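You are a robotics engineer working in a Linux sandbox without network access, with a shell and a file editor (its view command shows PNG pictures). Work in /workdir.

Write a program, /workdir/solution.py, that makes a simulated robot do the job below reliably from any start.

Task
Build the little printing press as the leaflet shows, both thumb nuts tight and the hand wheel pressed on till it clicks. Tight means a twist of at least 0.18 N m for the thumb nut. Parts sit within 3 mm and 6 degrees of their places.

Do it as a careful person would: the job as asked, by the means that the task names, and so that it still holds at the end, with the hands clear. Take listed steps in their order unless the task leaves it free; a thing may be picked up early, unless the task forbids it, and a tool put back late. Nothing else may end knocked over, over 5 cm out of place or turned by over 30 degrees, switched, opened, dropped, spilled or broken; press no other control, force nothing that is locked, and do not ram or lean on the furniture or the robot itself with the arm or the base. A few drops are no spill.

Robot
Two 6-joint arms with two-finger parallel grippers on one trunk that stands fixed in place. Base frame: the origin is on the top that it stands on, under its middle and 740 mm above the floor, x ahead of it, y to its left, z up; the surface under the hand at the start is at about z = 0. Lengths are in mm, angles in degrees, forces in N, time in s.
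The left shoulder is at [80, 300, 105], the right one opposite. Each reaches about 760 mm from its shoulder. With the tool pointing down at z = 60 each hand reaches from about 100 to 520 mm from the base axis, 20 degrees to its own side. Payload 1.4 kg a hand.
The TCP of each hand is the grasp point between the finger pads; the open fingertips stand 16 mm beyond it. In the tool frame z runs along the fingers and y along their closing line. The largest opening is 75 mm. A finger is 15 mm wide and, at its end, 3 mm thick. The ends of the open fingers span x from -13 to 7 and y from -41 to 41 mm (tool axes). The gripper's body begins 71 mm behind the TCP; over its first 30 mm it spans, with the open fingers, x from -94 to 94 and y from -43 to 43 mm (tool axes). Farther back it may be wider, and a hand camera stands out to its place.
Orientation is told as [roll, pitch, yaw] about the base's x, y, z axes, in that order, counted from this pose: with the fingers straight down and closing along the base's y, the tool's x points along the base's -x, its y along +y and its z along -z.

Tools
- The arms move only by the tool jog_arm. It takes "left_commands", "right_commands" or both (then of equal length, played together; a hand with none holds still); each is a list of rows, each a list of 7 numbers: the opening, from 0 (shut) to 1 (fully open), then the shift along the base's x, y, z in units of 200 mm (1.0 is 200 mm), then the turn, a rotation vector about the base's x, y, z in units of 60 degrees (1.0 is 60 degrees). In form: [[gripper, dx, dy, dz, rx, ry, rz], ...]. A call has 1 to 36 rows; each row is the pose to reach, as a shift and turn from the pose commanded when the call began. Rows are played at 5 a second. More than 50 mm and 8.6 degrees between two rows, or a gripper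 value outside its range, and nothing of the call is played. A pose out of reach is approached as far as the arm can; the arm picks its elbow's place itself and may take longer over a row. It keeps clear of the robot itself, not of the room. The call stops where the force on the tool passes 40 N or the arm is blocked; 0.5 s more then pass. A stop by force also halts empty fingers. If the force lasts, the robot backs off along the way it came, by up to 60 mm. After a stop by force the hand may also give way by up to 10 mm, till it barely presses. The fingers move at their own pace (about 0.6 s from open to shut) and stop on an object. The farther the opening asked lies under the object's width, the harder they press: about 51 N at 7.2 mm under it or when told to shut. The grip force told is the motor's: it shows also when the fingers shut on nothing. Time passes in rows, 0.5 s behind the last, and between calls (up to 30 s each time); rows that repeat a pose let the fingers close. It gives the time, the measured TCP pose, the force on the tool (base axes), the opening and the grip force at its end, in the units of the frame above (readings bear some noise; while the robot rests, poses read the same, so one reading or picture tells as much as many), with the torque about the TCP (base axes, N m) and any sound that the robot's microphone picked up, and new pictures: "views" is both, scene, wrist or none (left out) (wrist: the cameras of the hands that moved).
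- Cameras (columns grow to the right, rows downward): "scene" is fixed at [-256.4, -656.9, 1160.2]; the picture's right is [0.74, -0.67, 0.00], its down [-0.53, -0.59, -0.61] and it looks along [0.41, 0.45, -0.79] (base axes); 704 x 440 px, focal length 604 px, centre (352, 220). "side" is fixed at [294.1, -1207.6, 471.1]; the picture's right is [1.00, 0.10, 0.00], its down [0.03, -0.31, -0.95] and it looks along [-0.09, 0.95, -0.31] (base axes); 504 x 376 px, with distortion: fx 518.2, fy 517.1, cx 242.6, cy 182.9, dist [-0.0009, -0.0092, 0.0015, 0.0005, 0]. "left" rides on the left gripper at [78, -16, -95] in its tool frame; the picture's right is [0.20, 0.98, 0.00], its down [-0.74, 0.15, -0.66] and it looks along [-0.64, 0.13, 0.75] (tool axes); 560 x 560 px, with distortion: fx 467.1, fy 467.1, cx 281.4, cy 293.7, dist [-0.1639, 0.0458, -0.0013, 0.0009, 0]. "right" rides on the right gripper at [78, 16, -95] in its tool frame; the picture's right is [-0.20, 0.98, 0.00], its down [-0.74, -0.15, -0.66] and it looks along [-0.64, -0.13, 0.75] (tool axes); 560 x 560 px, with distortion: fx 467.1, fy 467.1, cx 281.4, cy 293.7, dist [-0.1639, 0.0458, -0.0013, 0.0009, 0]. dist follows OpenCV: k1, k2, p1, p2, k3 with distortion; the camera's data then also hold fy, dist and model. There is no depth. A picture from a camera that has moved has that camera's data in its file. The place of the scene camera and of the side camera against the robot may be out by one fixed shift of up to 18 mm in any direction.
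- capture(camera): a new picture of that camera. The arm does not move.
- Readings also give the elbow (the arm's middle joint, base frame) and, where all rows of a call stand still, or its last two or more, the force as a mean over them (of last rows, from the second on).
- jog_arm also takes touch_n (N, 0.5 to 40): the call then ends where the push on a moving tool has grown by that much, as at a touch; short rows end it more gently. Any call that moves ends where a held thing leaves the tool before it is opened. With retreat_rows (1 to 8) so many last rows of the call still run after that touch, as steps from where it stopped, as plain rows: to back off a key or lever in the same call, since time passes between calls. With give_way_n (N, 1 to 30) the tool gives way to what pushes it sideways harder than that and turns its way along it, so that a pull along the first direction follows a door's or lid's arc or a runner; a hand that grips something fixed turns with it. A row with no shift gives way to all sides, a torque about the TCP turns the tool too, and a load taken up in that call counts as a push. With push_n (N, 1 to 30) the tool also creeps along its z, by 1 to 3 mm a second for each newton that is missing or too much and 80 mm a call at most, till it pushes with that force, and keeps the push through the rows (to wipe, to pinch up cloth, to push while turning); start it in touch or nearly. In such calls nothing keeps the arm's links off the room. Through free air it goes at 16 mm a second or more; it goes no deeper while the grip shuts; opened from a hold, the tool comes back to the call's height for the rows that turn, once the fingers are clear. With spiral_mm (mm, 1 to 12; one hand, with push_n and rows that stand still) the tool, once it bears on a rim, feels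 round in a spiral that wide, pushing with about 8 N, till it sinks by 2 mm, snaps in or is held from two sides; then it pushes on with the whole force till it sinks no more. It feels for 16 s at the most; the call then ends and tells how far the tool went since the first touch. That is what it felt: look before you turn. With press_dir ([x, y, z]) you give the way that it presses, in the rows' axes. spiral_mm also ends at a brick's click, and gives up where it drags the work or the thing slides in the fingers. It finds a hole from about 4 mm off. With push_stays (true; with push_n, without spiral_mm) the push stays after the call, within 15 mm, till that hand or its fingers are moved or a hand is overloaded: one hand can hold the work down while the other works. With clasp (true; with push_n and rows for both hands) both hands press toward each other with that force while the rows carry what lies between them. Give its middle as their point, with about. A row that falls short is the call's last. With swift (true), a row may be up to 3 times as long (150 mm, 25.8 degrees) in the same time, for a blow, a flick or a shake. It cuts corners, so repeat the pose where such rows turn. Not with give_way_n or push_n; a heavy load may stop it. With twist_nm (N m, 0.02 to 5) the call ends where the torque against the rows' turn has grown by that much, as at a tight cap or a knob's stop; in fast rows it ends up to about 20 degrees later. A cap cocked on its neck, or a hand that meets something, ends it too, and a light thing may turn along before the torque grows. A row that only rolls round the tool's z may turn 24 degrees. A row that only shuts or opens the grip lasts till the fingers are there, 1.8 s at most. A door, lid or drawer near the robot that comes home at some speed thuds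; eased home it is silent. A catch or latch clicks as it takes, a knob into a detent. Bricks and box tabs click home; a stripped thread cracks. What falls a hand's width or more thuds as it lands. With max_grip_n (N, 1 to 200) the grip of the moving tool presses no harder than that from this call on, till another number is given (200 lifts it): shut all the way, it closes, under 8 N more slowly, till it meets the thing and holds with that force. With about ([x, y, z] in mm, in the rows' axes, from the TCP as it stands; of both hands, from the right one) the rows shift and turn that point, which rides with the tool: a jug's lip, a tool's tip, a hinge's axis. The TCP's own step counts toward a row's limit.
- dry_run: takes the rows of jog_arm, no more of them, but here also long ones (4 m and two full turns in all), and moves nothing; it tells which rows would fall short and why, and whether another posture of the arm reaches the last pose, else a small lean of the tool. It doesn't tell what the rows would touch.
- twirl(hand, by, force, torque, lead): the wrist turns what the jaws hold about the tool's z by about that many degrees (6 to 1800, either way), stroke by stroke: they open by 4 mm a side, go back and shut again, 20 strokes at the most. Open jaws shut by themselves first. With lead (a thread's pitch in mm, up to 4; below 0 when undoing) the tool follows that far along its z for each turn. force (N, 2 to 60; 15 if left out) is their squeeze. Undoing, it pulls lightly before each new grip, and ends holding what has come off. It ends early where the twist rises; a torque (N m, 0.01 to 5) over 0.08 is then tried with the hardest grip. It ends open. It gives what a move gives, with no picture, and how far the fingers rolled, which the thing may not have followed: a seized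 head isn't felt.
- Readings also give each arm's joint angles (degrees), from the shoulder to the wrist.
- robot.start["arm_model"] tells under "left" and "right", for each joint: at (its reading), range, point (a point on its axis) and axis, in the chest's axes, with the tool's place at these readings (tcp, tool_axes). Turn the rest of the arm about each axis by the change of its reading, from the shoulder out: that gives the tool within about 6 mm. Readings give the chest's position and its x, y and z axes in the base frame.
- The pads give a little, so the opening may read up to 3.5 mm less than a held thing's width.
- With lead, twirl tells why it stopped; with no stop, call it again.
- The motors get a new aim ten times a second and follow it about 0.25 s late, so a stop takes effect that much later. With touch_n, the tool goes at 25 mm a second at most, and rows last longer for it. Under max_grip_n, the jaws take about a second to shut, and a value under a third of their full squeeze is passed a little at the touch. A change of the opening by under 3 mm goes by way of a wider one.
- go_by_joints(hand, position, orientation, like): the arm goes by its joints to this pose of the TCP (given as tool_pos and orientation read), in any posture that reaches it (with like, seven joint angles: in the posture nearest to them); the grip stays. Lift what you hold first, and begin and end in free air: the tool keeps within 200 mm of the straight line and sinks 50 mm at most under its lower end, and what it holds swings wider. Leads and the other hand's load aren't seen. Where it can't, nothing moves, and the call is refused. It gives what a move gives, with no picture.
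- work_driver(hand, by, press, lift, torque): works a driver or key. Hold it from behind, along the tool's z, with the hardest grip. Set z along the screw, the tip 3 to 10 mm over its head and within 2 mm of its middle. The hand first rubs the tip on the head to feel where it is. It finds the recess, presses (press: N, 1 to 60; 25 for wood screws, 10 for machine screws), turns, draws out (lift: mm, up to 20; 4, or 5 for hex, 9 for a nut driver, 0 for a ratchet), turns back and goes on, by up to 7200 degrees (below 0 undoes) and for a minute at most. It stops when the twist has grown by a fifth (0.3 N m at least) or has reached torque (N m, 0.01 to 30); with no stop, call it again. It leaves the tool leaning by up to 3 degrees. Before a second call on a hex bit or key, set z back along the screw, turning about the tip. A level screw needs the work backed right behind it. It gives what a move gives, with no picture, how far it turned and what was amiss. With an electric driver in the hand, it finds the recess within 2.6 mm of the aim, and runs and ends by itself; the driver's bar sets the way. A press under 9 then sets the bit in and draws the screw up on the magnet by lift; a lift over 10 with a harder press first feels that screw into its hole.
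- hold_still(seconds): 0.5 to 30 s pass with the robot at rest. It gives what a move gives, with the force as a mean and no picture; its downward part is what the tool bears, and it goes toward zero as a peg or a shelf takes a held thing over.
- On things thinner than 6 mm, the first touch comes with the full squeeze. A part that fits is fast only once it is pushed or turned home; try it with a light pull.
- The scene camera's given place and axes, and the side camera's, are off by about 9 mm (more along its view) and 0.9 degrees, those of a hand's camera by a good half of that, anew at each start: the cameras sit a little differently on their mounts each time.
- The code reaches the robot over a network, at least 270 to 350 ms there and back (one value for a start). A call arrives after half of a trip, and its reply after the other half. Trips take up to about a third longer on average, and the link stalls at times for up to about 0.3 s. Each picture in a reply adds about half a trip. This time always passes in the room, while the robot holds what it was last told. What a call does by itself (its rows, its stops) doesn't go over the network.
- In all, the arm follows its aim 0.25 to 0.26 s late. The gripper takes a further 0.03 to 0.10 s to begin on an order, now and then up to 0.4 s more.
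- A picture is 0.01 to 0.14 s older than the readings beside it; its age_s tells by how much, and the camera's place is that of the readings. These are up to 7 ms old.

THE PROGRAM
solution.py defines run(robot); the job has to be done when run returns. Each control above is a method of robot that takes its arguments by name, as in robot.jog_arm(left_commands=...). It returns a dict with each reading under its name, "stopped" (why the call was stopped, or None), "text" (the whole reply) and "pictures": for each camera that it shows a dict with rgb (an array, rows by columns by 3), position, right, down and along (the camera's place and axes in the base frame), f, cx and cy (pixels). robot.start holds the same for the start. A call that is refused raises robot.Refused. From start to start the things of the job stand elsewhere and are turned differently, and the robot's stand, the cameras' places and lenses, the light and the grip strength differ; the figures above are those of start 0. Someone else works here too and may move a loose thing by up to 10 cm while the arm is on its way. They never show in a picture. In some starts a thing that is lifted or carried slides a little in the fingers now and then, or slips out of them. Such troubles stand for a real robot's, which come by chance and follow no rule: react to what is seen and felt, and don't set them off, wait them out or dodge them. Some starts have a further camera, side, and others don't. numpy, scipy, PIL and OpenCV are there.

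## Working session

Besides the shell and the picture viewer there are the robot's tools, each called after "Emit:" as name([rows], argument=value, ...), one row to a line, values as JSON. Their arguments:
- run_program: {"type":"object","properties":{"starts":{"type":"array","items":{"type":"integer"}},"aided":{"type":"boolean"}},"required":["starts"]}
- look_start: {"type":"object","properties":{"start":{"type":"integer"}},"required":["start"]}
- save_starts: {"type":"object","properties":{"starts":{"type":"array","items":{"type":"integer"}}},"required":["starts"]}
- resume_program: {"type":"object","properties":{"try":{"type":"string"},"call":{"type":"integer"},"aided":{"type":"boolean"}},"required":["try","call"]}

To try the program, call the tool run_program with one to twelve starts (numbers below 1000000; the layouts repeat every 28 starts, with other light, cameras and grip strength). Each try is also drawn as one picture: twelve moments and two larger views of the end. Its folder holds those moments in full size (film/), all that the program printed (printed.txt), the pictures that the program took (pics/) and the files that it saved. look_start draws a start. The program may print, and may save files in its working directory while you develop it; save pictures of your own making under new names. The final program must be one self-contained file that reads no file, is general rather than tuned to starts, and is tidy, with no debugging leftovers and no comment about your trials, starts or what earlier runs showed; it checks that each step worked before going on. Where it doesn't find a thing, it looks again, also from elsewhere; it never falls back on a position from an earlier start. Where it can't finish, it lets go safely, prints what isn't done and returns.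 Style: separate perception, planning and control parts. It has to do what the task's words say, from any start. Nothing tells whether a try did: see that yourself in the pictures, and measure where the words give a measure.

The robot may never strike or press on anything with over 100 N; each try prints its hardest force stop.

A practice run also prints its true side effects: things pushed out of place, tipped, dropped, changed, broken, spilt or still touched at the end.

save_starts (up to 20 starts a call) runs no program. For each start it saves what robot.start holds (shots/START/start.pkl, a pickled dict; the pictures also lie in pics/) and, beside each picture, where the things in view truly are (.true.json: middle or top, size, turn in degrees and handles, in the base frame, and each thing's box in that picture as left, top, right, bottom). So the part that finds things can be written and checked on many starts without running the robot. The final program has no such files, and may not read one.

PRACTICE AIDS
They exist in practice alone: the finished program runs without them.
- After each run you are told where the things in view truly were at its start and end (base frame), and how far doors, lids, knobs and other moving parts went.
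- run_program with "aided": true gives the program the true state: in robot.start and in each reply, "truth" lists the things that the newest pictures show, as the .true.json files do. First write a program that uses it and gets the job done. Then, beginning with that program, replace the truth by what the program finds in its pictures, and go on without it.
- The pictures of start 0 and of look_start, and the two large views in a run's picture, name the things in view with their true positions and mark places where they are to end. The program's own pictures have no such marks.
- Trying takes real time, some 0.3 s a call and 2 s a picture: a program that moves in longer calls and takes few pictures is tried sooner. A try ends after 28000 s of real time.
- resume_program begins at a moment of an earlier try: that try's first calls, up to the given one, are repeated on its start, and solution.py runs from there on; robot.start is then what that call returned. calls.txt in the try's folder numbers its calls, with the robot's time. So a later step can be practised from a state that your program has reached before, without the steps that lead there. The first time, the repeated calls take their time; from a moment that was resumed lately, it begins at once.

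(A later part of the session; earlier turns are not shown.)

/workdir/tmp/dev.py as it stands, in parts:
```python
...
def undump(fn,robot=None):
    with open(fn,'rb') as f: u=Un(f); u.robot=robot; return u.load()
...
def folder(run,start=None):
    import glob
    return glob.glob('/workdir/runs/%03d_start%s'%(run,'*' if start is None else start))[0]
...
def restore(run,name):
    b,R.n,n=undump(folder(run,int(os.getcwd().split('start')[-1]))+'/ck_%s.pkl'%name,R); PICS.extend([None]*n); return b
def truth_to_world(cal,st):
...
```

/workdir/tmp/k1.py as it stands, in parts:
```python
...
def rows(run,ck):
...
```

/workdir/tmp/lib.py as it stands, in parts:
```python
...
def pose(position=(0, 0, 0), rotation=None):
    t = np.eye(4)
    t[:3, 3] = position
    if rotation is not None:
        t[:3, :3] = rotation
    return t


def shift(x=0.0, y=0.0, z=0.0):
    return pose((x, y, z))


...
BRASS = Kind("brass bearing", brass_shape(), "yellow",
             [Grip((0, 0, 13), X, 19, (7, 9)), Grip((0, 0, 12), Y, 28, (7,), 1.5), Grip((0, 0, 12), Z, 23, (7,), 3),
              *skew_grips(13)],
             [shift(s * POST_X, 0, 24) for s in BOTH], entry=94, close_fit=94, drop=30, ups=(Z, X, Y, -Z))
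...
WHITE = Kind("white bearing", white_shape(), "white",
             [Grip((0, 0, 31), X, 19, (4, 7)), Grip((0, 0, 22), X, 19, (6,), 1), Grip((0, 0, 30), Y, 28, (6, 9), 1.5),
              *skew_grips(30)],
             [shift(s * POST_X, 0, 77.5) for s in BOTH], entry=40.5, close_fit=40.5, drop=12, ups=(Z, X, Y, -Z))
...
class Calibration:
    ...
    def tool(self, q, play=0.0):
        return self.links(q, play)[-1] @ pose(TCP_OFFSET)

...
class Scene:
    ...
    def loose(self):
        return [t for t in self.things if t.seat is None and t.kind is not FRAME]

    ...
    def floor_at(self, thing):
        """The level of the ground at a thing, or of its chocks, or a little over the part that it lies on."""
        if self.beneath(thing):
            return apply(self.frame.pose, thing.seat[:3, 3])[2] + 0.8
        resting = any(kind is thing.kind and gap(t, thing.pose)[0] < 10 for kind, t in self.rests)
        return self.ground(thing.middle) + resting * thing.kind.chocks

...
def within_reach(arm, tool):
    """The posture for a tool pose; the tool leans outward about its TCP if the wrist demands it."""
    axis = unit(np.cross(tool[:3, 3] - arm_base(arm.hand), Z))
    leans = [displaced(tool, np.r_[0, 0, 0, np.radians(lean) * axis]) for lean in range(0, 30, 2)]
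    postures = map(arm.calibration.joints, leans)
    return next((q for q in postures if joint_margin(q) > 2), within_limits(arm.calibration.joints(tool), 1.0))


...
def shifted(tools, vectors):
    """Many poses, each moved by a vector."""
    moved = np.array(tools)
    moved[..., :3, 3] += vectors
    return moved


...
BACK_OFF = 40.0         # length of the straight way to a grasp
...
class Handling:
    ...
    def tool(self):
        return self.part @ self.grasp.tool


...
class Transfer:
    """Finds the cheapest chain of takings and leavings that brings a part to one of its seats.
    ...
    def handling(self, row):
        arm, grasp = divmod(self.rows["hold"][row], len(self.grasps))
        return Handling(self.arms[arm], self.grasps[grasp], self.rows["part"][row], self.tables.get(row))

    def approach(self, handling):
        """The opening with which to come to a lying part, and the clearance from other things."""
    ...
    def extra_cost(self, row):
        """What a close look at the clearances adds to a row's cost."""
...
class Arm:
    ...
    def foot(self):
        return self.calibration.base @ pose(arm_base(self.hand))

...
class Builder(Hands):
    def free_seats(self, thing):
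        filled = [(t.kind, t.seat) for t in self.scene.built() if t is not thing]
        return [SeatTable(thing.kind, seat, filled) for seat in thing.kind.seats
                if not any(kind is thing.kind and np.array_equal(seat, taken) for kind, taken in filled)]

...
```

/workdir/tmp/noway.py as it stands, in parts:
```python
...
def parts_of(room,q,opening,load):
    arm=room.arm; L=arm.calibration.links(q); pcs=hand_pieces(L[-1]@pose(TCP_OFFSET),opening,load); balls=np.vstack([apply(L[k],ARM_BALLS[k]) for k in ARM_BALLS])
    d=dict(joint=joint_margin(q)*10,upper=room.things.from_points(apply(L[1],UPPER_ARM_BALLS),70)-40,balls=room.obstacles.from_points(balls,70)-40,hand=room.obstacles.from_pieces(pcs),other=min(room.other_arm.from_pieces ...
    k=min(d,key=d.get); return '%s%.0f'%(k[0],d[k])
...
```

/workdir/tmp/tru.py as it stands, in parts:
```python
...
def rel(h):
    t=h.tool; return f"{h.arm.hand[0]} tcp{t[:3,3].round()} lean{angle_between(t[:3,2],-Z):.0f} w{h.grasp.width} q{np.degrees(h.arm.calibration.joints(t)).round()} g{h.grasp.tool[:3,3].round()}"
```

```bash
cd /workdir; awk '/BEGIN white1/,0' runs/029_start86/dev.txt | cut -c1-260 | head -50; echo ....; awk '/BEGIN steel0/,/DONE steel0/' runs/029_start86/dev.txt | cut -c1-200
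```

```text
[385 198/1094s] BEGIN white1
[390 201/1107s]  p104 examine white bearing 2 0.7 512 [ 0.   0.4 -0.5  0.   0.1  0.7]
[390 201/1107s]  p104 plan None
[394 204/1118s]  p106 examine thumb nut 2 0.0 254 [ 2.2 -9.3  1.3 -3.1 -0.9 -7. ]
[409 209/1149s]  p112 spot [197.2 232.5  16. ] 0 [('brass bearing', np.float64(0.29)), ('thumb nut', np.float64(0.86))]
[414 211/1163s]  p114 examine thumb nut 2 0.65 252 [-0.2 -0.6  0.1 -2.7  0.2  2.4]
[414 212/1163s]  p114 plan ['l tcp[198. 231.  28.] lean1 w25 q[-29. -11. 137.  55.  -1.  32.] g[-1.  0. 22.]', 'l tcp[219. 206.  28.] lean0 w25 q[-27.  -1. 129.  55.  -2.   3.] g[-1.  0. 22.]']
[417 212/1167s]  p115 pregrasp 0.81 128 [-0.3  0.3  0.6 -0.3 -0.2  0.1]
[422 212/1172s]  p115 closed 23.4 25 [-0.1  0.3 -0.3 -0.1  0.2  0. ]
[424 212/1176s]  p116 in hand 0.64 80 [-1.  -0.  -0.3  0.   0.2  0. ] 23.4
[424 212/1176s]  p116 plan ['l tcp[218. 206.  28.] lean0 w25 q[-27.  -2. 130.  55.  -2.   3.] g[-2. -0. 22.]']
[426 213/1181s]  p117 in hand 0.7 80 [-0.4  0.1  0.6 -0.  -0.3  0. ] 23.4
[437 216/1201s]  p119 examine white bearing 2 0.81 386 [ 0.1 -0.3  1.   0.2 -0.4 -0.4]
[437 216/1201s]  p119 plan None
[437 216/1201s]   !! the hands find no way to move the white bearing
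[437 216/1201s] PRINT Setback with the white bearing: the hands find no way to move the white bearing.
[441 217/1209s]  p121 examine frame 2 0.71 813 [-0.1  0.   0.1  0.1 -0.   0.1]
[445 221/1221s]  p123 examine white bearing 2 0.8 464 [-0.1  0.2 -0.2  0.2 -0.1  0.4]
[445 222/1221s]  p123 plan None
[449 223/1232s]  p125 examine thumb nut 2 0.68 254 [-1.5 -0.   0.4 -0.7  2.4 -1.9]
[449 224/1232s]  p125 plan ['l tcp[216. 205.  28.] lean5 w25 q[-24.  -7. 134.  50.  -1.  -9.] g[-3.  0. 22.]', 'l tcp[218. 206.  28.] lean8 w25 q[-27.  -9. 135.  49.  -1.   3.] g[-3.  0. 22.]']
[452 224/1239s]  p126 pregrasp 0.75 128 [-0.1  0.2  0.4 -0.1 -0.6 -0.7]
[456 224/1243s]  p126 closed 24.6 25 [-0.6  0.5 -0.2  0.2  0.2  0.1]
[458 224/1248s]  p127 in hand 0.68 86 [-0.5  0.  -0.  -0.1 -1.   0. ] 24.6
[458 225/1248s]  p127 plan ['l tcp[218. 206.  28.] lean7 w25 q[-27.  -8. 135.  50.  -1.   3.] g[-3.  0. 22.]']
[460 225/1253s]  p128 in hand 0.7 86 [-0.8  0.1  0.7 -0.  -2.   0. ] 24.6
[470 229/1276s]  p130 examine white bearing 2 0.82 387 [ 0.1 -0.1  0.3 -0.2  0.1 -0.3]
[470 229/1276s]  p130 plan None
[470 229/1276s]   !! the hands find no way to move the white bearing
[470 229/1276s] PRINT Setback with the white bearing: the hands find no way to move the white bearing.
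[474 230/1285s]  p132 examine frame 2 0.71 816 [ 0.   0.1  0.   0.  -0.   0. ]
[478 234/1297s]  p134 examine white bearing 2 0.78 455 [-0.2  0.1 -0.2  0.2  0.   0.4]
[478 234/1297s]  p134 plan None
[482 236/1307s]  p136 examine thumb nut 2 0.73 252 [-1.1  0.2  0.  -0.2  1.5 -4.4]
[482 236/1308s]  p136 plan ['l tcp[217. 208.  28.] lean6 w25 q[-26.  -8. 135.  50.  -0.   4.] g[-3.  0. 22.]', 'l tcp[218. 206.  28.] lean8 w25 q[-27.  -9. 135.  49.  -1.   3.] g[-3.  0. 22.]']
[485 237/1314s]  p137 pregrasp 0.75 130 [-0.1  0.2  0.3 -0.2 -0.7  0.3]
[491 237/1319s]  p137 closed 24.5 25 [-0.3  0.3 -0.3 -0.1 -0.  -0. ]
[493 237/1323s]  p138 in hand 0.68 85 [-1.3  0.2  0.3  0.1 -1.1 -0. ] 24.5
[493 238/1323s]  p138 plan ['l tcp[217. 207.  28.] lean6 w25 q[-28.  -8. 135.  50.   0.  17.] g[-4. -0. 22.]']
[495 239/1328s]  p139 in hand 0.67 85 [-0.4 -0.   0.3  0.1 -0.9 -0. ] 24.5
[505 243/1348s]  p141 examine white bearing 2 0.82 384 [ 0.2 -0.1  0.2 -0.3 -0.  -0.3]
[505 243/1349s]  p141 plan None
[505 243/1349s]   !! the hands find no way to move the white bearing
[505 243/1349s] PRINT Setback with the white bearing: the hands find no way to move the white bearing.
[509 244/1357s]  p143 examine frame 2 0.71 808 [ 0.  -0.1  0.   0.   0.  -0. ]
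[513 247/1369s]  p145 examine white bearing 2 0.78 464 [-0.3  0.2 -0.2  0.4  0.1  0.3]
[513 247/1369s]  p145 plan None
[517 249/1378s]  p147 examine thumb nut 2 0.67 252 [-1.4  0.1 -0.1 -0.9  1.9  0. ]
[517 250/1379s]  p147 plan ['l tcp[218. 208.  28.] lean7 w25 q[-27.  -8. 135.  50.   3.  18.] g[-3.  0. 22.]', 'l tcp[218. 207.  28.] lean8 w25 q[-28.  -9. 135.  49.   1.  17.] g[-3.  0. 22.]']
[520 251/1384s]  p148 pregrasp 0.76 130 [-0.1  0.5  0.5 -0.2 -0.7  1. ]
....
[137 105/589s] BEGIN steel0
[141 113/609s]  p47 examine steel roller 2 0.59 396 [ 0.1  0.8 -0.3 -0.6 -4.1 -0. ]
[141 116/614s]  p47 plan ['l tcp[197. 450.  29.] lean23 w32 q[ 39. -14. 139.  43. -20. -49.] g[-1.  0.  8.]', 'l tcp[354. 290.  54.] lean27 w32 q[-10.   5. 118.  42. -22. -13.] g[-1.  0.  8.]']
[144 117/621s]  p48 pregrasp 0.73 198 [-0.1  0.3  0.4 -0.2 -0.1 -0. ]
[148 117/625s]  p48 closed 31.2 32 [ 0.4 -0.6 -0.3 -0.2  0.1  0.1]
[151 117/630s]  p49 in hand 0.66 166 [-0.4  0.  -0.9  0.1  0.1  0.1] 31.2
[151 117/631s]  p49 plan ['l tcp[354. 291.  53.] lean27 w32 q[-10.   5. 118.  42. -22. -13.] g[-1. -0.  7.]']
[153 118/639s]  p50 in hand 0.65 166 [-0.2 -0.   0.1 -0.   0.2 -0.1] 31.2
[153 118/640s]  p50 frame 0.64 347 [ 0.7 -0.2  0.2  0.  -0.1 -0.1]
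[157 118/645s]  p51 in hand 0.65 167 [ 0.  -0.  -0.  -0.   0.1  0. ] 31.2
[157 118/645s]  p51 frame 0.65 319 [ 0.2 -0.7  0.4 -0.  -0.  -0.1]
[160 119/650s]  p52 in hand 0.72 64 [ 0.  -0.2 -0.4  0.2 -0.9  0.2] 31.2
[160 119/650s]  p52 frame 0.66 348 [ 0.3 -0.1  0.5  0.2  0.  -0.1]
[165 119/655s]  p52 set [0. 0. 0.] 11.21 [-0.5  0.3  0. ]
[165 119/655s]  p52 release 11.21 [-0.5  0.3  0. ]
[173 122/674s]  p54 examine steel roller 2 0.57 276 [   2.6   -0.7   -2.1    1.7   17.8 -177.1]
[173 122/674s]  p54 sits [-2.5  1.1 -2. ] 3.59
[173 122/674s]   !! the steel roller is not in its place
[173 122/674s] PRINT Setback with the steel roller: the steel roller is not in its place.
[177 124/683s]  p56 examine frame 2 0.68 1667 [-0.   0.1 -0.2 -0.   0.1 -0. ]
[181 127/693s]  p58 examine steel roller 2 0.58 241 [ -0.2   0.2  -0.7  -7.2 -28.2 177.5]
[181 127/693s]  p58 sits [-2.3  0.8 -2.8] 4.83
[181 156/733s]  p58 plan None
[181 156/733s]   !! the hands find no way to move the steel roller
[181 156/733s] PRINT Setback with the steel roller: the hands find no way to move the steel roller.
[185 157/749s]  p60 examine frame 2 0.68 1662 [-0.1  0.1 -0.3 -0.   0.2 -0. ]
[189 159/757s]  p62 examine steel roller 2 0.65 263 [ -0.7   1.    2.7  -4.  -23.1 176.3]
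[189 159/757s]  p62 sits [-1.8 -0.3 -0. ] 0.5
[189 159/757s] DONE steel0 [-1.   0.1  0. ] rss 405
```

```bash
cd /workdir/tmp; export OMP_NUM_THREADS=1; cat > diag.py <<'E'
from dev import *
from builtins import print
from collections import Counter
import noway
lib.note=lambda *a:None
def ck(run,start,name): return undump(folder(run,start)+'/ck_%s.pkl'%name)[0]
def why(tr,row):
    h=tr.handling(row); room=tr.rooms[h.arm]; arm=h.arm
    opening,c=tr.approach(h)
    if c<1.5: return 'approach %.0f'%c
    return ' '.join(noway.parts_of(room,within_reach(arm,t),opening,None) for t in (shifted(h.tool,2.5*Z),h.tool@shift(z=-BACK_OFF)))
def takes(b,th,n=8):
    tr=Transfer(b.arms,b.scene,th,[]); res=[(tr.handling(r).arm.hand[0],why(tr,r),rel(tr.handling(r))) for r in range(len(tr.rows['hold']))]
    import re
    print(th.kind.name,th.middle,'rows',len(res),Counter((r[0],re.sub(r'[-\d]','',r[1])) for r in res))
    val=lambda r:-99 if 'app' in r[1] else min(int(x[1:]) for x in r[1].split())
    for r in sorted(res,key=lambda r:-val(r))[:n]: print('   ',r[1],r[2])
E
cat > d1.py <<'E'
from diag import *
b=ck(29,86,'white0'); th=[t for t in b.scene.loose() if t.kind is WHITE][0]; takes(b,th)
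print(b.scene.board,b.scene.floor_at(th),th.pose[2], b.arms[0].foot[:3,3])
for tb in b.free_seats(th):
    tr=Transfer(b.arms,b.scene,th,[tb]); rows=list(tr.tables); ok=[r for r in rows if np.isfinite(tr.extra_cost(r))]
    print(len(rows),len(ok),[rel(tr.handling(r)) for r in ok[:6]])
b=ck(29,87,'brass0'); th=[t for t in b.scene.loose() if t.kind is BRASS][0]; takes(b,th); print(th.pose[2],b.arms[0].foot[:3,3])
E
python3 d1.py; awk '/BEGIN brass1/,0' ../runs/029_start87/dev.txt | cut -c1-240 | head -40
```

```text
white bearing [131.88  96.13  25.77] rows 263 Counter({('l', 'h u'): 91, ('r', 'h u'): 78, ('l', 'approach '): 16, ('l', 'h h'): 16, ('r', 'approach '): 16, ('r', 'o o'): 13, ('l', 'h j'): 7, ('r', 'h o'): 7, ('l', 'h s'): 4, ('r', 'h h'): 4, ('l', 's s'): 3, ('l', 'b u'): 2, ('l', 'b b'): 2, ('l', 'h b'): 2, ('r', 'h j'): 2})
    h29 u30 l tcp[132.  98.  49.] lean0 w19 q[-71.  -2. 124.  60.  -1.  32.] g[-0.  1. 43.]
    h29 u30 l tcp[132.  96.  49.] lean7 w19 q[-73.   5. 119.  65.  -5.  29.] g[ 0. -0. 43.]
    h29 u30 r tcp[131.  93.  49.] lean7 w19 q[79. 34. 75. 60. -1.  3.] g[-0.  3. 43.]
    h29 o30 r tcp[132.  95.  49.] lean0 w19 q[79. 43. 61. 73. -1.  3.] g[-0.  1. 43.]
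    h28 u30 l tcp[133. 101.  48.] lean15 w19 q[-64. -14. 134.  51.   8.  37.] g[-0.  4. 42.]
    h28 u30 l tcp[133.  99.  49.] lean8 w19 q[-68.  -8. 129.  55.   3.  34.] g[-0.  3. 43.]
    h28 u30 l tcp[132.  94.  49.] lean15 w19 q[-75.  11. 114.  70.  -8.  26.] g[ 0. -2. 43.]
    h28 u30 r tcp[131.  92.  48.] lean15 w19 q[80. 26. 87. 48. -1.  3.] g[-0.  4. 42.]
[[ 115.  -212.5]
 [ 655.   707.5]] 6.0 [0.   0.01 1.   5.82] [ 38.72 292.8  104.89]
28 0 []
brass bearing [159.68 294.66  15.81] rows 37 Counter({('l', 's s'): 27, ('r', 'o o'): 5, ('l', 'approach '): 3, ('r', 'approach '): 2})
    o-55 o-36 r tcp[161. 290.  25.] lean28 w33 q[ 82.  57.  42.  54. -10. -51.] g[ 6.  3. 19.]
    o-57 o-34 r tcp[159. 287.  22.] lean45 w28 q[ 84.  42.  79.  14.   2. -25.] g[-7.  0. 17.]
    o-58 o-59 r tcp[155. 289.  23.] lean42 w33 q[89. 54. 52. 39. 26.  5.] g[-5.  3. 20.]
    o-62 o-53 r tcp[158. 288.  23.] lean39 w28 q[ 85.  47.  66.  28.   6. -24.] g[-7.  0. 18.]
    o-64 o-59 r tcp[158. 289.  23.] lean33 w28 q[ 86.  55.  49.  45.  10. -22.] g[-6.  0. 19.]
    s-94 s-94 l tcp[156. 295.  26.] lean16 w30 q[ 16. -52. 156.  64.   7. -25.] g[-0.  0. 22.]
    approach -9 l tcp[163. 296.  26.] lean32 w19 q[  4.   9. 134.  71.   6.  -3.] g[ 0. -6. 20.]
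    approach -11 l tcp[162. 295.  24.] lean32 w19 q[  4.   9. 134.  71.   7.  -3.] g[ 0. -5. 18.]
[-0.06 -0.36  0.93  5.15] [ 65.62 318.13 105.38]
[136 111/568s] BEGIN brass1
[136 115/573s] NOWAY left [-58.  11.  95.  77. -25. 107.] [324.  86. 146.] -> [-62.   7. 130.  81. -16.  23.] [157. 250.  73.]
  z170 h15 h24 h17 h6 h2 h7 h7 h19 h29 h18 h5 h-4 h-2 h4 h8 h10 h4 h3 h5 h8 h12 h16
  z260 h15 h23 h21 u30 u30 u30 u30 u30 u30 u30 u30 u30 u30 u30 u30 u30 u30 u30 u30 u30 u30 u30 u30 u30 u30 h17 h4 h3 h3 h0 h1 h1 h3 h7 h11 h16
[136 115/573s]   !! the left arm has no clear way
[140 120/589s]  p45 examine brass bearing 2 0.78 696 [-0.5 -0.5  0.6  0.2  0.5 -0.1]
[140 121/590s]  p45 plan None
[144 122/601s]  p47 examine steel roller 2 0.67 362 [-0.1  0.5 -0.8  0.2 -0.6 -0.1]
[144 125/605s]  p47 plan ['l tcp[247. 299.  30.] lean1 w32 q[ 10. -16. 141.  58.  -1. -80.] g[ 1.  0. -9.]', 'l tcp[284. 291.  31.] lean0 w32 q[ -8.   3. 124.  56.  -1.  21.] g[ 1.  0. -9.]']
[147 125/610s]  p48 pregrasp 0.72 212 [-0.1 -0.  -0.   0.6  0.1 -0.2]
[151 125/614s]  p48 closed 31.2 32 [-0.4 -0.3 -0.1  0.  -0.  -0.1]
[154 126/620s]  p49 in hand 0.65 180 [-0.5 -0.2 -1.   0.1  0.8 -0.4] 31.2
[154 126/621s]  p49 plan ['l tcp[283. 291.  30.] lean1 w32 q[ -8.   2. 125.  55.  -0.  22.] g[ 2.  0. -8.]']
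[157 127/630s]  p50 in hand 0.69 179 [-0.  -0.  -0.2  0.   0.6 -0.1] 31.2
[168 133/660s]  p52 examine brass bearing 2 0.77 627 [-0.1  0.1 -0.   0.   0.4 -0.1]
[168 134/662s]  p52 plan None
[168 134/662s]   !! the hands find no way to move the brass bearing
[168 134/662s] PRINT Setback with the brass bearing: the hands find no way to move the brass bearing.
[172 136/673s]  p54 examine frame 2 0.74 1584 [-0.2  0.  -0.3 -0.1  0.1 -0.1]
[176 142/690s]  p56 examine brass bearing 2 0.79 760 [-0.  -0.   0.  -0.1 -0.1  0. ]
[176 144/694s]  p56 plan None
[180 145/705s]  p58 examine steel roller 2 0.69 391 [ 0.7  0.2 -2.6  2.9  4.7  0. ]
[180 146/706s]  p58 plan ['l tcp[285. 291.  34.] lean2 w32 q[ -8.   0. 126.  55.  -0.  22.] g[-2.  0.  9.]', 'l tcp[239. 478.  31.] lean8 w32 q[ 47.  -1. 127.  50.  -3. -14.] g[-2.  0.  9.]']
[183 146/711s]  p59 pregrasp 0.73 210 [ 0.2 -0.  -0.   0.1  0.   0. ]
[188 146/716s]  p59 closed 31.1 32 [-0.7  0.2 -2.  -0.   0.1  0.3]
[191 147/721s]  p60 in hand 0.63 172 [-1.1 -0.1 -1.1  0.1 -1.   0.6] 31.1
[191 147/721s]  p60 plan ['l tcp[222. 483.  30.] lean6 w32 q[ 48.  -1. 128.  50.   0.  16.] g[-3.  0.  8.]']
[193 148/728s]  p61 in hand 0.68 175 [ 0.1 -0.1 -0.5 -0.   0.5 -0. ] 31.1
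[204 153/751s]  p63 examine brass bearing 2 0.77 635 [-0.  -0.  -0.1  0.2  0.1 -0.1]
[204 153/752s]  p63 plan None
[204 153/752s]   !! the hands find no way to move the brass bearing
[204 153/752s] PRINT Setback with the brass bearing: the hands find no way to move the brass bearing.
[208 154/759s]  p65 examine frame 2 0.75 1583 [-0.  -0.   0.2  0.  -0.1 -0. ]
[212 159/774s]  p67 examine brass bearing 2 0.79 760 [ 0.  -0.   0.1 -0.1 -0.2  0. ]
[212 161/776s]  p67 plan None
[212 161/776s]   !! the hands find no way to move the brass bearing
[212 161/776s] PRINT Setback with the brass bearing: the hands find no way to move the brass bearing.
[216 163/786s]  p69 examine frame 2 0.75 1582 [ 0.  -0.  -0.  -0.   0.1  0. ]
[220 169/799s]  p71 examine brass bearing 2 0.8 759 [ 0.  -0.   0.1  0.  -0.   0. ]
[220 170/801s]  p71 plan None
```

```bash
cd /workdir; awk '/BEGIN thumb1/,0' runs/029_start100/dev.txt | grep -v ' turn ' | cut -c1-420 | head -90
```

```text
[606 307/1833s] BEGIN thumb1
[610 310/1844s]  p141 examine thumb nut 2 0.7 254 [ -8.5  -6.   -6.3 -22.2  65.6 -30.4]
[610 311/1844s]  p141 plan ['r tcp[277. 238.  25.] lean39 w25 q[ 63.  53.  54.  41. -30. -40.] g[-8.  0. 19.]', 'r tcp[130. 207. 150.] lean38 w25 q[ 80.  29.  65.  46. -16. -17.] g[-8.  0. 19.]']
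[614 311/1851s]  p142 pregrasp 0.81 154 [-0.1  0.6 -0.3  0.1  0.1 -0.2]
[619 311/1855s]  p142 closed 23.8 25 [ 1.2  0.3  0.1  0.  -0.  -0.1]
[621 312/1861s]  p143 in hand 0.74 111 [-0.4  0.1  0.4 -0.  -1.1 -0. ] 23.8
[621 312/1861s]  p143 plan ['r tcp[130. 207. 150.] lean36 w25 q[ 80.  31.  63.  48. -15. -17.] g[-8. -0. 19.]']
[623 312/1866s]  p144 in hand 0.75 110 [-0.1 -0.1  0.2 -0.2  0.6  0.1] 23.8
[623 312/1866s]  p144 frame 0.53 22 [ 0.1 -0.3 -0.   0.   0.   0.1]
[628 313/1872s]  p145 in hand 0.74 110 [-0.  -0.   0.  -0.   0.2 -0. ] 23.8
[628 313/1872s]  p145 frame 0.63 20 [ 0.4  0.1  0.  -0.   0.  -0. ]
[634 313/1882s]  p145 tap [-3. -0. -0.] 5.9 -0.6 [-3.1 -0.9  0. ]
[638 313/1891s]  p145 tap [3. 0. 0.] 5.9 -0.7 [2.8 0.5 0. ]
[644 313/1904s]  p145 tap [-0. -0.  0.] 5.9 -2.3 [ 0.2 -0.5  0. ]
[645 313/1910s]  p145 release 5.97 [-0.  -0.6  0. ]
[653 316/1927s]  p147 examine thumb nut 2 0.59 267 [ 1.1 -1.5  4.5 -3.2 -0.5 76.8]
[653 316/1927s]  p147 sits [-0.9  1.2  4.5] 2.91
[653 316/1927s]  p147 strokes right 40 37.5
[657 317/1934s]  p148 frame 0.0 0 [ 0.  0.  0.  0. -0.  0.]
[793 321/2453s]  p150 examine thumb nut 2 0.44 260 [-1.3  1.4 -3.5 -0.8  2.6 75. ]
[795 322/2458s]  p151 examine thumb nut 3 0.36 393 [-1.8  0.9 -5.   2.   5.7 74.1]
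[797 324/2463s]  p152 examine thumb nut 4 0.41 547 [-1.   1.1 -4.5  1.1  0.7 76.6]
[932 366/2718s]   !! the thumb nut is not to be found
[932 366/2718s] PRINT Setback with the thumb nut: the thumb nut is not to be found.
[937 387/2748s]  p212 examine frame 2 0.45 583 [-2.4  6.5 -1.2  1.  -1.6  0.2]
[939 404/2774s]  p213 examine frame 3 0.48 733 [-3.   6.5 -2.1  1.1  0.4 -0.1]
[943 406/2789s]  p215 examine thumb nut 2 0.45 276 [-2.6  2.7 -3.1  1.9  2.3 73.7]
[945 409/2796s]  p216 examine thumb nut 3 0.49 395 [-1.   2.  -2.6 -1.9  1.5 73.1]
[945 409/2796s]  p216 sits [ 0.1 -0.7  1.8] 2.43
[945 409/2796s]  p216 strokes left 30 22.5
[948 410/2801s]  p217 frame 0.63 121 [-1.6  3.5  0.3 -0.2 -0.   0. ]
[963 413/2830s]  p219 examine thumb nut 2 0.74 256 [ 0.1  1.   0.6  0.7  1.7 76.1]
[963 413/2830s]  p219 sits [-0.2 -1.5  2.4] 0.84
[963 413/2830s]   !! the thumb nut is not down on the bridge
[963 413/2830s] PRINT Setback with the thumb nut: the thumb nut is not down on the bridge.
[967 414/2837s]  p221 examine frame 2 0.74 446 [ 0.3 -1.7  2.4 -1.2 -0.2 -0.2]
[971 416/2845s]  p223 examine thumb nut 2 0.77 254 [-0.2 -1.2 -1.8  1.7  0.7 74.8]
[971 416/2845s]  p223 sits [-0.2 -0.1  0.6] 1.15
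[971 416/2845s]  p223 strokes right 50 45.0
[975 417/2851s]  p224 frame 0.0 0 [ 0.  0.  0. -0.  0.  0.]
[992 420/2881s]  p226 examine thumb nut 2 0.78 230 [ 0.5 -0.   0.6  0.5 -1.6 75.8]
[992 420/2881s]  p226 sits [-0.5 -0.1  1.1] 0.66
[992 420/2881s] DONE thumb1 [-0.5 -0.4  0. ] rss 406
[992 420/2881s] CK thumb1 call 992
[992 420/2881s] BEGIN hand0
[996 422/2889s]  p228 examine hand wheel 2 0.85 281 [ 0.2 -0.2 -0.4 -0.2  4.5  0.1]
[996 424/2892s]  p228 plan ['r tcp[ 301. -186.   41.] lean1 w54 q[ 34.   1. 123.  53.  -1. -53.] g[17.  0. -8.]', 'r tcp[ 317. -230.   41.] lean0 w54 q[  4.  -1. 125.  54.  -2.  66.] g[17.  0. -8.]', 'r tcp[ 333. -223.   47.] lean7 w16 q[ 15.   1. 120.  49.  -3. -12.] g[16.  9. 20.]', 'r tcp[ 92. 190. 108.] lean82 w16 q[ 89.  12. 135. -54.   4.   1.] g[16.  9. 20.]']
[999 425/2898s]  p229 pregrasp 0.53 206 [-0.5 -0.1  0.3  0.9  0.1  0. ]
[1006 425/2903s]  p229 closed 53.2 54 [ 0.4  0.5 -1.1  0.2 -0.1  0.1]
[1009 425/2908s]  p230 in hand 0.43 169 [ 0.3 -0.  -1.7  0.1  0.3 -0.1] 53.2
[1009 426/2909s]  p230 plan ['r tcp[ 346. -222.   40.] lean0 w54 q[  8.   9. 115.  54.  -2.  40.] g[17.  0. -6.]', 'r tcp[ 354. -210.   52.] lean8 w16 q[ 18.   6. 114.  52.  -7. -39.] g[16.  9. 22.]', 'r tcp[ 91. 185. 107.] lean82 w16 q[ 89.  11. 137. -54.   4.   1.] g[16.  9. 22.]']
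[1011 427/2916s]  p231 in hand 0.43 174 [ 0.2  0.2 -0.4 -0.1 -0.5  0. ] 53.2
[1022 429/2935s]  p233 examine hand wheel 2 0.6 454 [ 1.6  2.3 -1.8 -1.4  0.2 -0.1]
[1022 430/2935s]  p233 plan ['r tcp[ 357. -207.   46.] lean8 w16 q[ 19.   6. 115.  50.  -6. -38.] g[16.  9. 20.]', 'r tcp[ 92. 190. 108.] lean82 w16 q[ 89.  12. 135. -54.   4.   1.] g[16.  9. 20.]']
[1025 430/2940s]  p234 pregrasp 0.76 197 [-0.1  0.   0.3  0.   0.2 -0.2]
[1033 430/2947s]  p234 closed 15.7 16 [ 0.1  0.   0.2  0.1  0.1 -0.1]
[1035 431/2951s]  p235 in hand 0.66 168 [1.1 0.6 0.5 0.2 3.2 0.7] 15.7
[1035 431/2951s]  p235 plan ['r tcp[ 92. 189. 109.] lean82 w16 q[ 89.  12. 136. -53.   3.   1.] g[16. 10. 21.]']
[1035 435/2955s] NOWAY right [ 19.   4. 106.  61.  -7. -38.] [ 340. -213.   93.] -> [ 93.   9. 133. -48.   7.   1.] [ 58. 195. 148.]
  z170 h29 u30 u30 u30 u30 u30 u30 u30 u30 u30 u30 u30 u30 u30 u30 u30 u30 u30 u30 u30 u30 u30 u30 u30 h23 h15 h3 h-5 h-6 h-15 h-14 h-14 h-7 h-4 h2 o-0 o-0
  z260 h29 u30 u30 u30 u30 u30 u30 u30 u30 u30 u30 u30 u30 u30 u30 u30 u30 u30 u30 u30 u30 u30 u30 u30 u30 u30 u30 u30 u30 u30 u30 u30 u30 u30 u30 u30 u30 u30 o19 o10 o2 o-1 o-3 o-7 o-4 o-0
[1035 435/2955s]   !! the right arm has no clear way
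[1035 435/2955s] PRINT Setback with the hand wheel: the right arm has no clear way.
[1040 436/2971s]  p237 examine frame 2 0.75 287 [ 0.2 -0.   0.2  0.   0.3 -0. ]
[1040 436/2971s]  p237 plan ['r tcp[ 93. 189. 110.] lean82 w16 q[ 89.  12. 136. -53.   3.   1.] g[16. 10. 21.]']
[1040 439/2974s] NOWAY right [86. 21. 62. 71.  9. 86.] [ 75. 153. 214.] -> [ 92.   9. 133. -48.   7.   1.] [ 58. 195. 149.]
  z170 u30 u30 h26 h25 o20 o10 o1 o-6 o-11 o-14 o-16 o-15 o-12 o-7 o0 o0
  z260 u30 u30 o27 o26 o30 o23 o14 o5 o-2 o-7 o-10 o-12 o-12 o-9 o-4 o3 o-1 o-3 o-6 o-4 o0
[1040 439/2974s]   !! the right arm has no clear way
[1040 439/2974s] PRINT Setback with the hand wheel: the right arm has no clear way.
[1045 440/2987s]  p239 examine frame 2 0.75 281 [-0.   0.  -0.2 -0.   0.  -0. ]
[1045 440/2987s]  p239 plan ['r tcp[ 93. 189. 109.] lean82 w16 q[ 88.  12. 136. -53.   3.   1.] g[16. 10. 21.]']
[1045 444/2991s] NOWAY right [86. 21. 62. 71.  9. 86.] [ 76. 153. 214.] -> [ 92.   9. 133. -48.   7.   1.] [ 59. 195. 149.]
  z170 u30 u30 h26 h25 o20 o10 o2 o-5 o-11 o-14 o-15 o-15 o-12 o-7 o0 o0
  z260 u30 u30 o28 o27 u30 o24 o14 o6 o-1 o-7 o-10 o-12 o-12 o-9 o-4 o3 o-1 o-3 o-6 o-4 o0
[1045 444/2991s]   !! the right arm has no clear way
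[1045 444/2991s] PRINT Setback with the hand wheel: the right arm has no clear way.
[1050 445/3003s]  p241 examine frame 2 0.75 287 [-0.1 -0.  -0.1 -0.   0.  -0. ]
[1050 445/3003s]  p241 plan ['r tcp[ 93. 189. 109.] lean82 w16 q[ 88.  12. 136. -53.   3.   1.] g[16. 10. 21.]']
[1050 449/3007s] NOWAY right [86. 21. 62. 71.  9. 86.] [ 76. 153. 214.] -> [ 92.   9. 133. -48.   7.   1.] [ 60. 195. 148.]
  z170 u30 u30 h26 h25 o20 o10 o2 o-5 o-10 o-14 o-15 o-15 o-12 o-7 o0 o0
  z260 u30 u30 o28 o27 u30 o24 o14 o6 o-1 o-6 o-10 o-12 o-11 o-9 o-4 o3 o-1 o-3 o-6 o-4 o0
[1050 449/3007s]   !! the right arm has no clear way
[1050 449/3007s] PRINT Setback with the hand wheel: the right arm has no clear way.
[1050 449/3007s]   !! the hand wheel could not be built in
[1050 449/3007s] PRINT Stopped, as the hand wheel could not be built in. Not done: hand wheel.
[1051 449/3010s]  p241 plan ['r tcp[ 334. -223.   48.] lean8 w16 q[ 15.   1. 120.  49.  -4. -13.] g[16. 10. 21.]']
[1053 449/3017s]  p242 in hand 0.7 165 [ 0.1 -0.2 -0.3  0.3  4.9 -0.5] 15.7
[1061 450/3027s] END brass[-0.7,-0.3,-0.5]/0/0 white[-0.3,0.2,-0.5]/0/0 white[-0.7,-0.3,-0.5]/0/0 steel[-1.0,-0.1,0.0]/0/90 black[0.0,0.1,0.0]/0/90 bed[-1.1,0.9,0.2]/0/0 felt [-0.9,-1.1,0.2]/0/0 bridg[-1.0,-0.1,0.1]/0/0 thumb[-0.5,0.3,0.2]/0/0 thumb[-0.5,-0.4,0.2]/0/0 hand :loose
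```

```bash
cd /workdir; for s in 101 82 79 91 103; do echo "== $s"; grep -E 'review|DONE (felt|black)' runs/029_start$s/dev.txt | cut -c1-120; done; cat tmp/hist.py | head -30
```

```text
== 101
[339 302/1181s] DONE felt0 [0.9 1.1 0. ] rss 407
[387 308/1257s] DONE black0 [1.  0.8 0. ] rss 407
[463 326/1406s]  p110 review bed [-1.   0.7  0.1] 0.46
[467 332/1419s]  p112 review felt pad [0.3 0.9 0.4] 0.62
[746 377/2267s]  p154 review bed [-0.8  0.6 -0.6] 0.42
[750 380/2277s]  p156 review felt pad [-1.5  1.  -0.9] 0.86
== 82
[284 165/912s] DONE felt0 [-0.8 -0.6  0. ] rss 408
[329 174/994s] DONE black0 [-0.   3.1  0. ] rss 408
[492 205/1294s]  p120 review bed [0.4 0.9 0.5] 0.12
[497 207/1305s]  p122 review felt pad [-0.9  0.8  0.4] 0.63
[900 271/2384s]  p176 review bed [0.9 1.6 0.5] 0.54
[927 277/2432s]  p182 review felt pad [-0.   1.1 -2. ] 1.58
== 79
[342 149/964s] DONE felt0 [0. 0. 0.] rss 405
[387 155/1034s] DONE black0 [ 1.4 -0.1  0. ] rss 405
[467 171/1177s]  p111 review bed [-0.5 -0.5  0.4] 0.9
[472 174/1189s]  p113 review felt pad [ 0.2 -0.4  0.6] 0.4
[881 218/2289s]  p159 review bed [-0.6 -0.9  1.2] 0.92
[885 222/2300s]  p161 review felt pad [-2.8 -0.4  0.1] 0.9
== 91
[321 146/920s] DONE felt0 [-0.2 -1.   0. ] rss 408
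[364 154/991s] DONE black0 [-0.2 -2.1  0. ] rss 408
[458 171/1165s]  p110 review bed [-0.7 -0.1  0. ] 0.58
[462 176/1178s]  p112 review felt pad [ 0.1 -0.3  0.7] 0.14
[863 219/2310s]  p159 review bed [-0.9 -0.3  0. ] 0.32
[867 223/2321s]  p161 review felt pad [0.7 0.  0.4] 0.39
== 103
[306 222/1047s] DONE felt0 [ 0.7 -1.2  0. ] rss 410
[358 228/1124s] DONE black0 [-0.5  0.4  0. ] rss 410
[436 248/1282s]  p112 review bed [ 0.  -0.1  0.5] 0.39
[440 253/1295s]  p114 review felt pad [ 0.5 -1.1  0.5] 0.38
[826 292/2408s]  p155 review bed [-0.  -0.4 -1.2] 0.17
[830 295/2417s]  p157 review felt pad [ 2.1 -0.6 -0.5] 1.06
"""hist.py RUN START name... : true frame-relative place of parts over the calls"""
from dev import *
from builtins import print
log=pickle.load(open(folder(int(sys.argv[1]),int(sys.argv[2]))+'/log.pkl','rb')); last={}; F=None
for n,name,k,rep in log:
    tr=rep.get('truth')
    if not tr: continue
    f=[t for t in truth_things(tr) if t.kind is FRAME]
    if f: F=f[0].pose
    if F is None: continue
    for t in tr:
        if any(w in t['name'] for w in sys.argv[3:]):
            p=apply(inverse(F),t['centre']) if 'frame' not in t['name'] else np.array(t['centre'])
            key=t['name']+str(np.sign(p[0])*(t['name'].split()[-1] in('bearing','nut')))
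            v=np.r_[p,wrap(t['yaw']-heading(F),180)]
            if np.linalg.norm(p[:2])<110 or 'frame' in key:
                if key not in last or np.abs(v-last[key]).max()>0.4: print(n,t['name'],v.round(1),t.get('tilt',''))
                last[key]=v
```

```bash
cd /workdir; awk '/BEGIN white1/,/DONE white1/' runs/029_start82/dev.txt | cut -c1-330 | head -14;  awk '/BEGIN thumb1/,/DONE thumb1/' runs/029_start82/dev.txt | grep -v ' turn '| cut -c1-230 | head -36; echo; awk '/BEGIN thumb1/,/is not to be/' runs/029_start100/dev.txt | grep ' turn ' | cut -c1-100 | awk 'NR%8==1 || NR>62'
```

```text
[422 189/1158s] BEGIN white1
[429 191/1173s]  p107 examine white bearing 2 0.76 459 [-0.   0.1 -0.5 -0.1  0.6 -0.3]
[429 192/1174s]  p107 plan ['r tcp[ 479. -230.   49.] lean7 w19 q[ 9. 33. 78. 59.  1. 13.] g[-0.  3. 43.]', 'r tcp[247. -55.  49.] lean8 w19 q[ 53.   7. 112.  52.   6.  57.] g[-0.  3. 43.]', 'r tcp[242. -55.  46.] lean38 w19 q[ 69.  -5. 129.  37.  35.  70.] g[-0.  8. 40.]', 'r tcp[182. 204. 123.] lean38 w19 q[82. 29. 70. 41. 16.
[432 192/1179s]  p108 pregrasp 0.79 322 [-0.8 -0.4 -0.2 -0.  -0.4  0.3]
[438 192/1185s]  p108 closed 18.0 19 [-0.4 -0.8 -0.5  0.  -0.   0. ]
[441 192/1189s]  p109 in hand 0.72 243 [-0.5 -0.2  0.5  0.6  0.1 -0. ] 18.0
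[441 193/1191s]  p109 plan ['r tcp[246. -55.  49.] lean8 w19 q[ 52.   6. 113.  52.   6.  57.] g[-0.  4. 43.]', 'r tcp[242. -55.  46.] lean38 w19 q[ 69.  -5. 129.  37.  35.  70.] g[-0.  8. 40.]', 'r tcp[182. 204. 123.] lean38 w19 q[82. 29. 70. 41. 16. 28.] g[-0.  8. 40.]']
[443 193/1196s]  p110 in hand 0.75 243 [-0.  -0.1  0.2 -0.   0.1  0. ] 18.0
[454 195/1212s]  p112 examine white bearing 2 0.78 411 [ 0.4 -0.5 -0.2 -0.2  0.3  0.1]
[454 195/1212s]  p112 plan ['r tcp[241. -55.  44.] lean45 w19 q[ 74.  -6. 132.  34.  43.  73.] g[-0.  9. 39.]', 'r tcp[182. 203. 122.] lean45 w19 q[84. 23. 83. 28. 19. 27.] g[-0.  9. 39.]']
[457 196/1218s]  p113 pregrasp 0.75 322 [-0.5  0.1  0.3  0.1 -0.3 -0. ]
[461 196/1222s]  p113 closed 18.0 19 [ 0.4  0.   0.4 -0.2 -0.2 -0.1]
[464 196/1226s]  p114 in hand 0.7 214 [ 2.4  0.4 -0.5 -0.8  6.1  0.2] 18.0
[464 196/1226s]  p114 plan ['r tcp[180. 202. 122.] lean51 w19 q[85. 19. 92. 17. 23. 25.] g[ 0. 12. 39.]']
[703 239/1805s] BEGIN thumb1
[707 242/1813s]  p154 examine thumb nut 2 0.64 254 [ 0.5 -1.3 -1.3 -3.9 -0.6 -4. ]
[707 242/1813s]  p154 plan ['l tcp[179.   7.  19.] lean24 w25 q[-70.   5. 125.  34. -12. -36.] g[-5.  0. 21.]', 'l tcp[194. 228. 152.] lean22 w25 q[-31. -35. 123.  76. -10. -26.] g[-5.  0. 21.]']
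[710 243/1818s]  p155 pregrasp 0.75 141 [ 0.3  0.3  0.8  0.2 -0.8  1.2]
[714 243/1821s]  p155 closed 24.4 25 [ 0.8  1.  -0.5  0.2 -0.2  0.2]
[717 243/1825s]  p156 in hand 0.79 102 [-0.2  0.1 -0.7 -0.2 -0.6  0.1] 24.4
[717 243/1825s]  p156 plan ['l tcp[194. 228. 151.] lean22 w25 q[-31. -34. 123.  76.  -9. -26.] g[-5.  0. 20.]']
[719 244/1831s]  p157 in hand 0.79 103 [-0.   0.1  0.2 -0.1  0.3  0. ] 24.4
[719 244/1831s]  p157 frame 0.79 122 [-0.3  0.2  0.3 -0.1 -0.  -0. ]
[722 244/1835s]  p158 in hand 0.78 103 [ 0.1 -0.  -0.2  0.  -0.  -0. ] 24.4
[722 244/1835s]  p158 frame 0.74 157 [-0.2  0.1  0.5 -0.2 -0.1 -0. ]
[724 244/1838s]  p158 tap [-3. -0. -0.] 1.5 -0.6 [-3.   0.3  0. ]
[728 244/1845s]  p158 tap [3. 0. 0.] 1.6 -0.6 [ 2.3 -0.   0. ]
[730 245/1849s]  p158 tap [-0. -0.  0.] 1.6 0.2 [ 0.  -0.2  0. ]
[733 245/1855s]  p158 tap [-0.   0.7  0. ] 1.6 -0.5 [0.2 1.  0. ]
[738 246/1865s]  p158 tap [-0.7  0.3  0. ] 1.6 0.4 [2.8 1.2 0. ]
[741 246/1871s]  p158 tap [-1.7 -0.   0. ] 1.5 -0.2 [-2.8 -0.1  0. ]
[745 247/1877s]  p159 in hand 0.77 98 [-0.4 -0.   0.2  0.2 -3.2 -0.1] 24.3
[745 247/1877s]  p159 frame 0.76 155 [-0.1  0.1  0.4 -0.2 -0.1  0. ]
[750 247/1885s]  p159 tap [-1.   0.1  0. ] 1.4 0.6 [2.4 1.  0. ]
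[752 248/1891s]  p159 tap [-1.9 -0.1  0. ] 1.4 0.5 [-2.4 -0.5  0. ]
[754 248/1895s]  p159 tap [-1.4  0.1  0. ] 1.4 0.6 [-1.3 -0.3  0. ]
[756 248/1901s]  p159 tap [-1.   0.3  0. ] 1.4 0.7 [-1.1 -0.2  0. ]
[760 249/1906s]  p160 in hand 0.78 97 [-0.  -0.   0.1  0.  -0.2  0. ] 24.3
[760 249/1906s]  p160 frame 0.74 164 [ 0.1  0.2  0.3 -0.1 -0.1 -0. ]
[764 249/1913s]  p160 tap [0.4 0.2 0. ] 1.3 -1.7 [0.2 0.7 0. ]
[765 249/1922s]  p160 release 4.67 [0.7 0.1 0. ]
[773 253/1938s]  p162 examine thumb nut 2 0.64 257 [  0.1  -0.1   6.8  -0.7  -1.2 -31.1]
[773 253/1938s]  p162 sits [-0.1 -0.   6.8] 1.47
[773 253/1938s]  p162 strokes left 90 15.0
[776 254/1943s]  p163 frame 0.74 112 [ 0.1 -0.1 -0.  -0.1 -0.1 -0.4]
[852 260/2292s]  p165 examine thumb nut 2 0.75 255 [ -0.4   0.4  -5.6   1.5  -0.8 -30.4]
[852 260/2292s]  p165 sits [-0.6 -0.   1.2] 1.69
[852 260/2292s] DONE thumb1 [-0.5  0.1  0. ] rss 420

[645 313/1910s]  p145 turn 39.51 0.18 True [0.3 0.1 0.8]
[676 318/1996s]  p148 turn 313.21 0.18 True [0.7 1.7 4.3]
[692 318/2050s]  p148 turn 625.41 0.18 True [1.2 2.  5.8]
[708 318/2105s]  p148 turn 938.62 0.18 True [2.3 0.9 6.2]
[724 318/2161s]  p148 turn 1251.82 0.18 True [0.8 0.9 6.3]
[740 319/2228s]  p148 turn 1563.32 0.18 True [1.3 1.2 5.4]
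[756 319/2305s]  p148 turn 1877.34 0.18 True [0.7 1.2 6.7]
[771 319/2383s]  p148 turn 2146.93 0.35 True [-0.2  1.   5.1]
[778 319/2410s]  p148 turn 2181.48 0.18 True [-1.5  2.3  5.2]
[780 319/2415s]  p148 turn 2181.63 0.18 False [-1.6  1.8  6.4]
[781 319/2428s]  p148 turn 2219.39 0.35 True [-1.1  2.1  5.9]
[783 319/2433s]  p148 turn 2219.64 0.35 False [-1.8  1.5  7.2]
[785 319/2439s]  p148 turn 2219.92 0.35 False [-1.1  1.   7.3]
```

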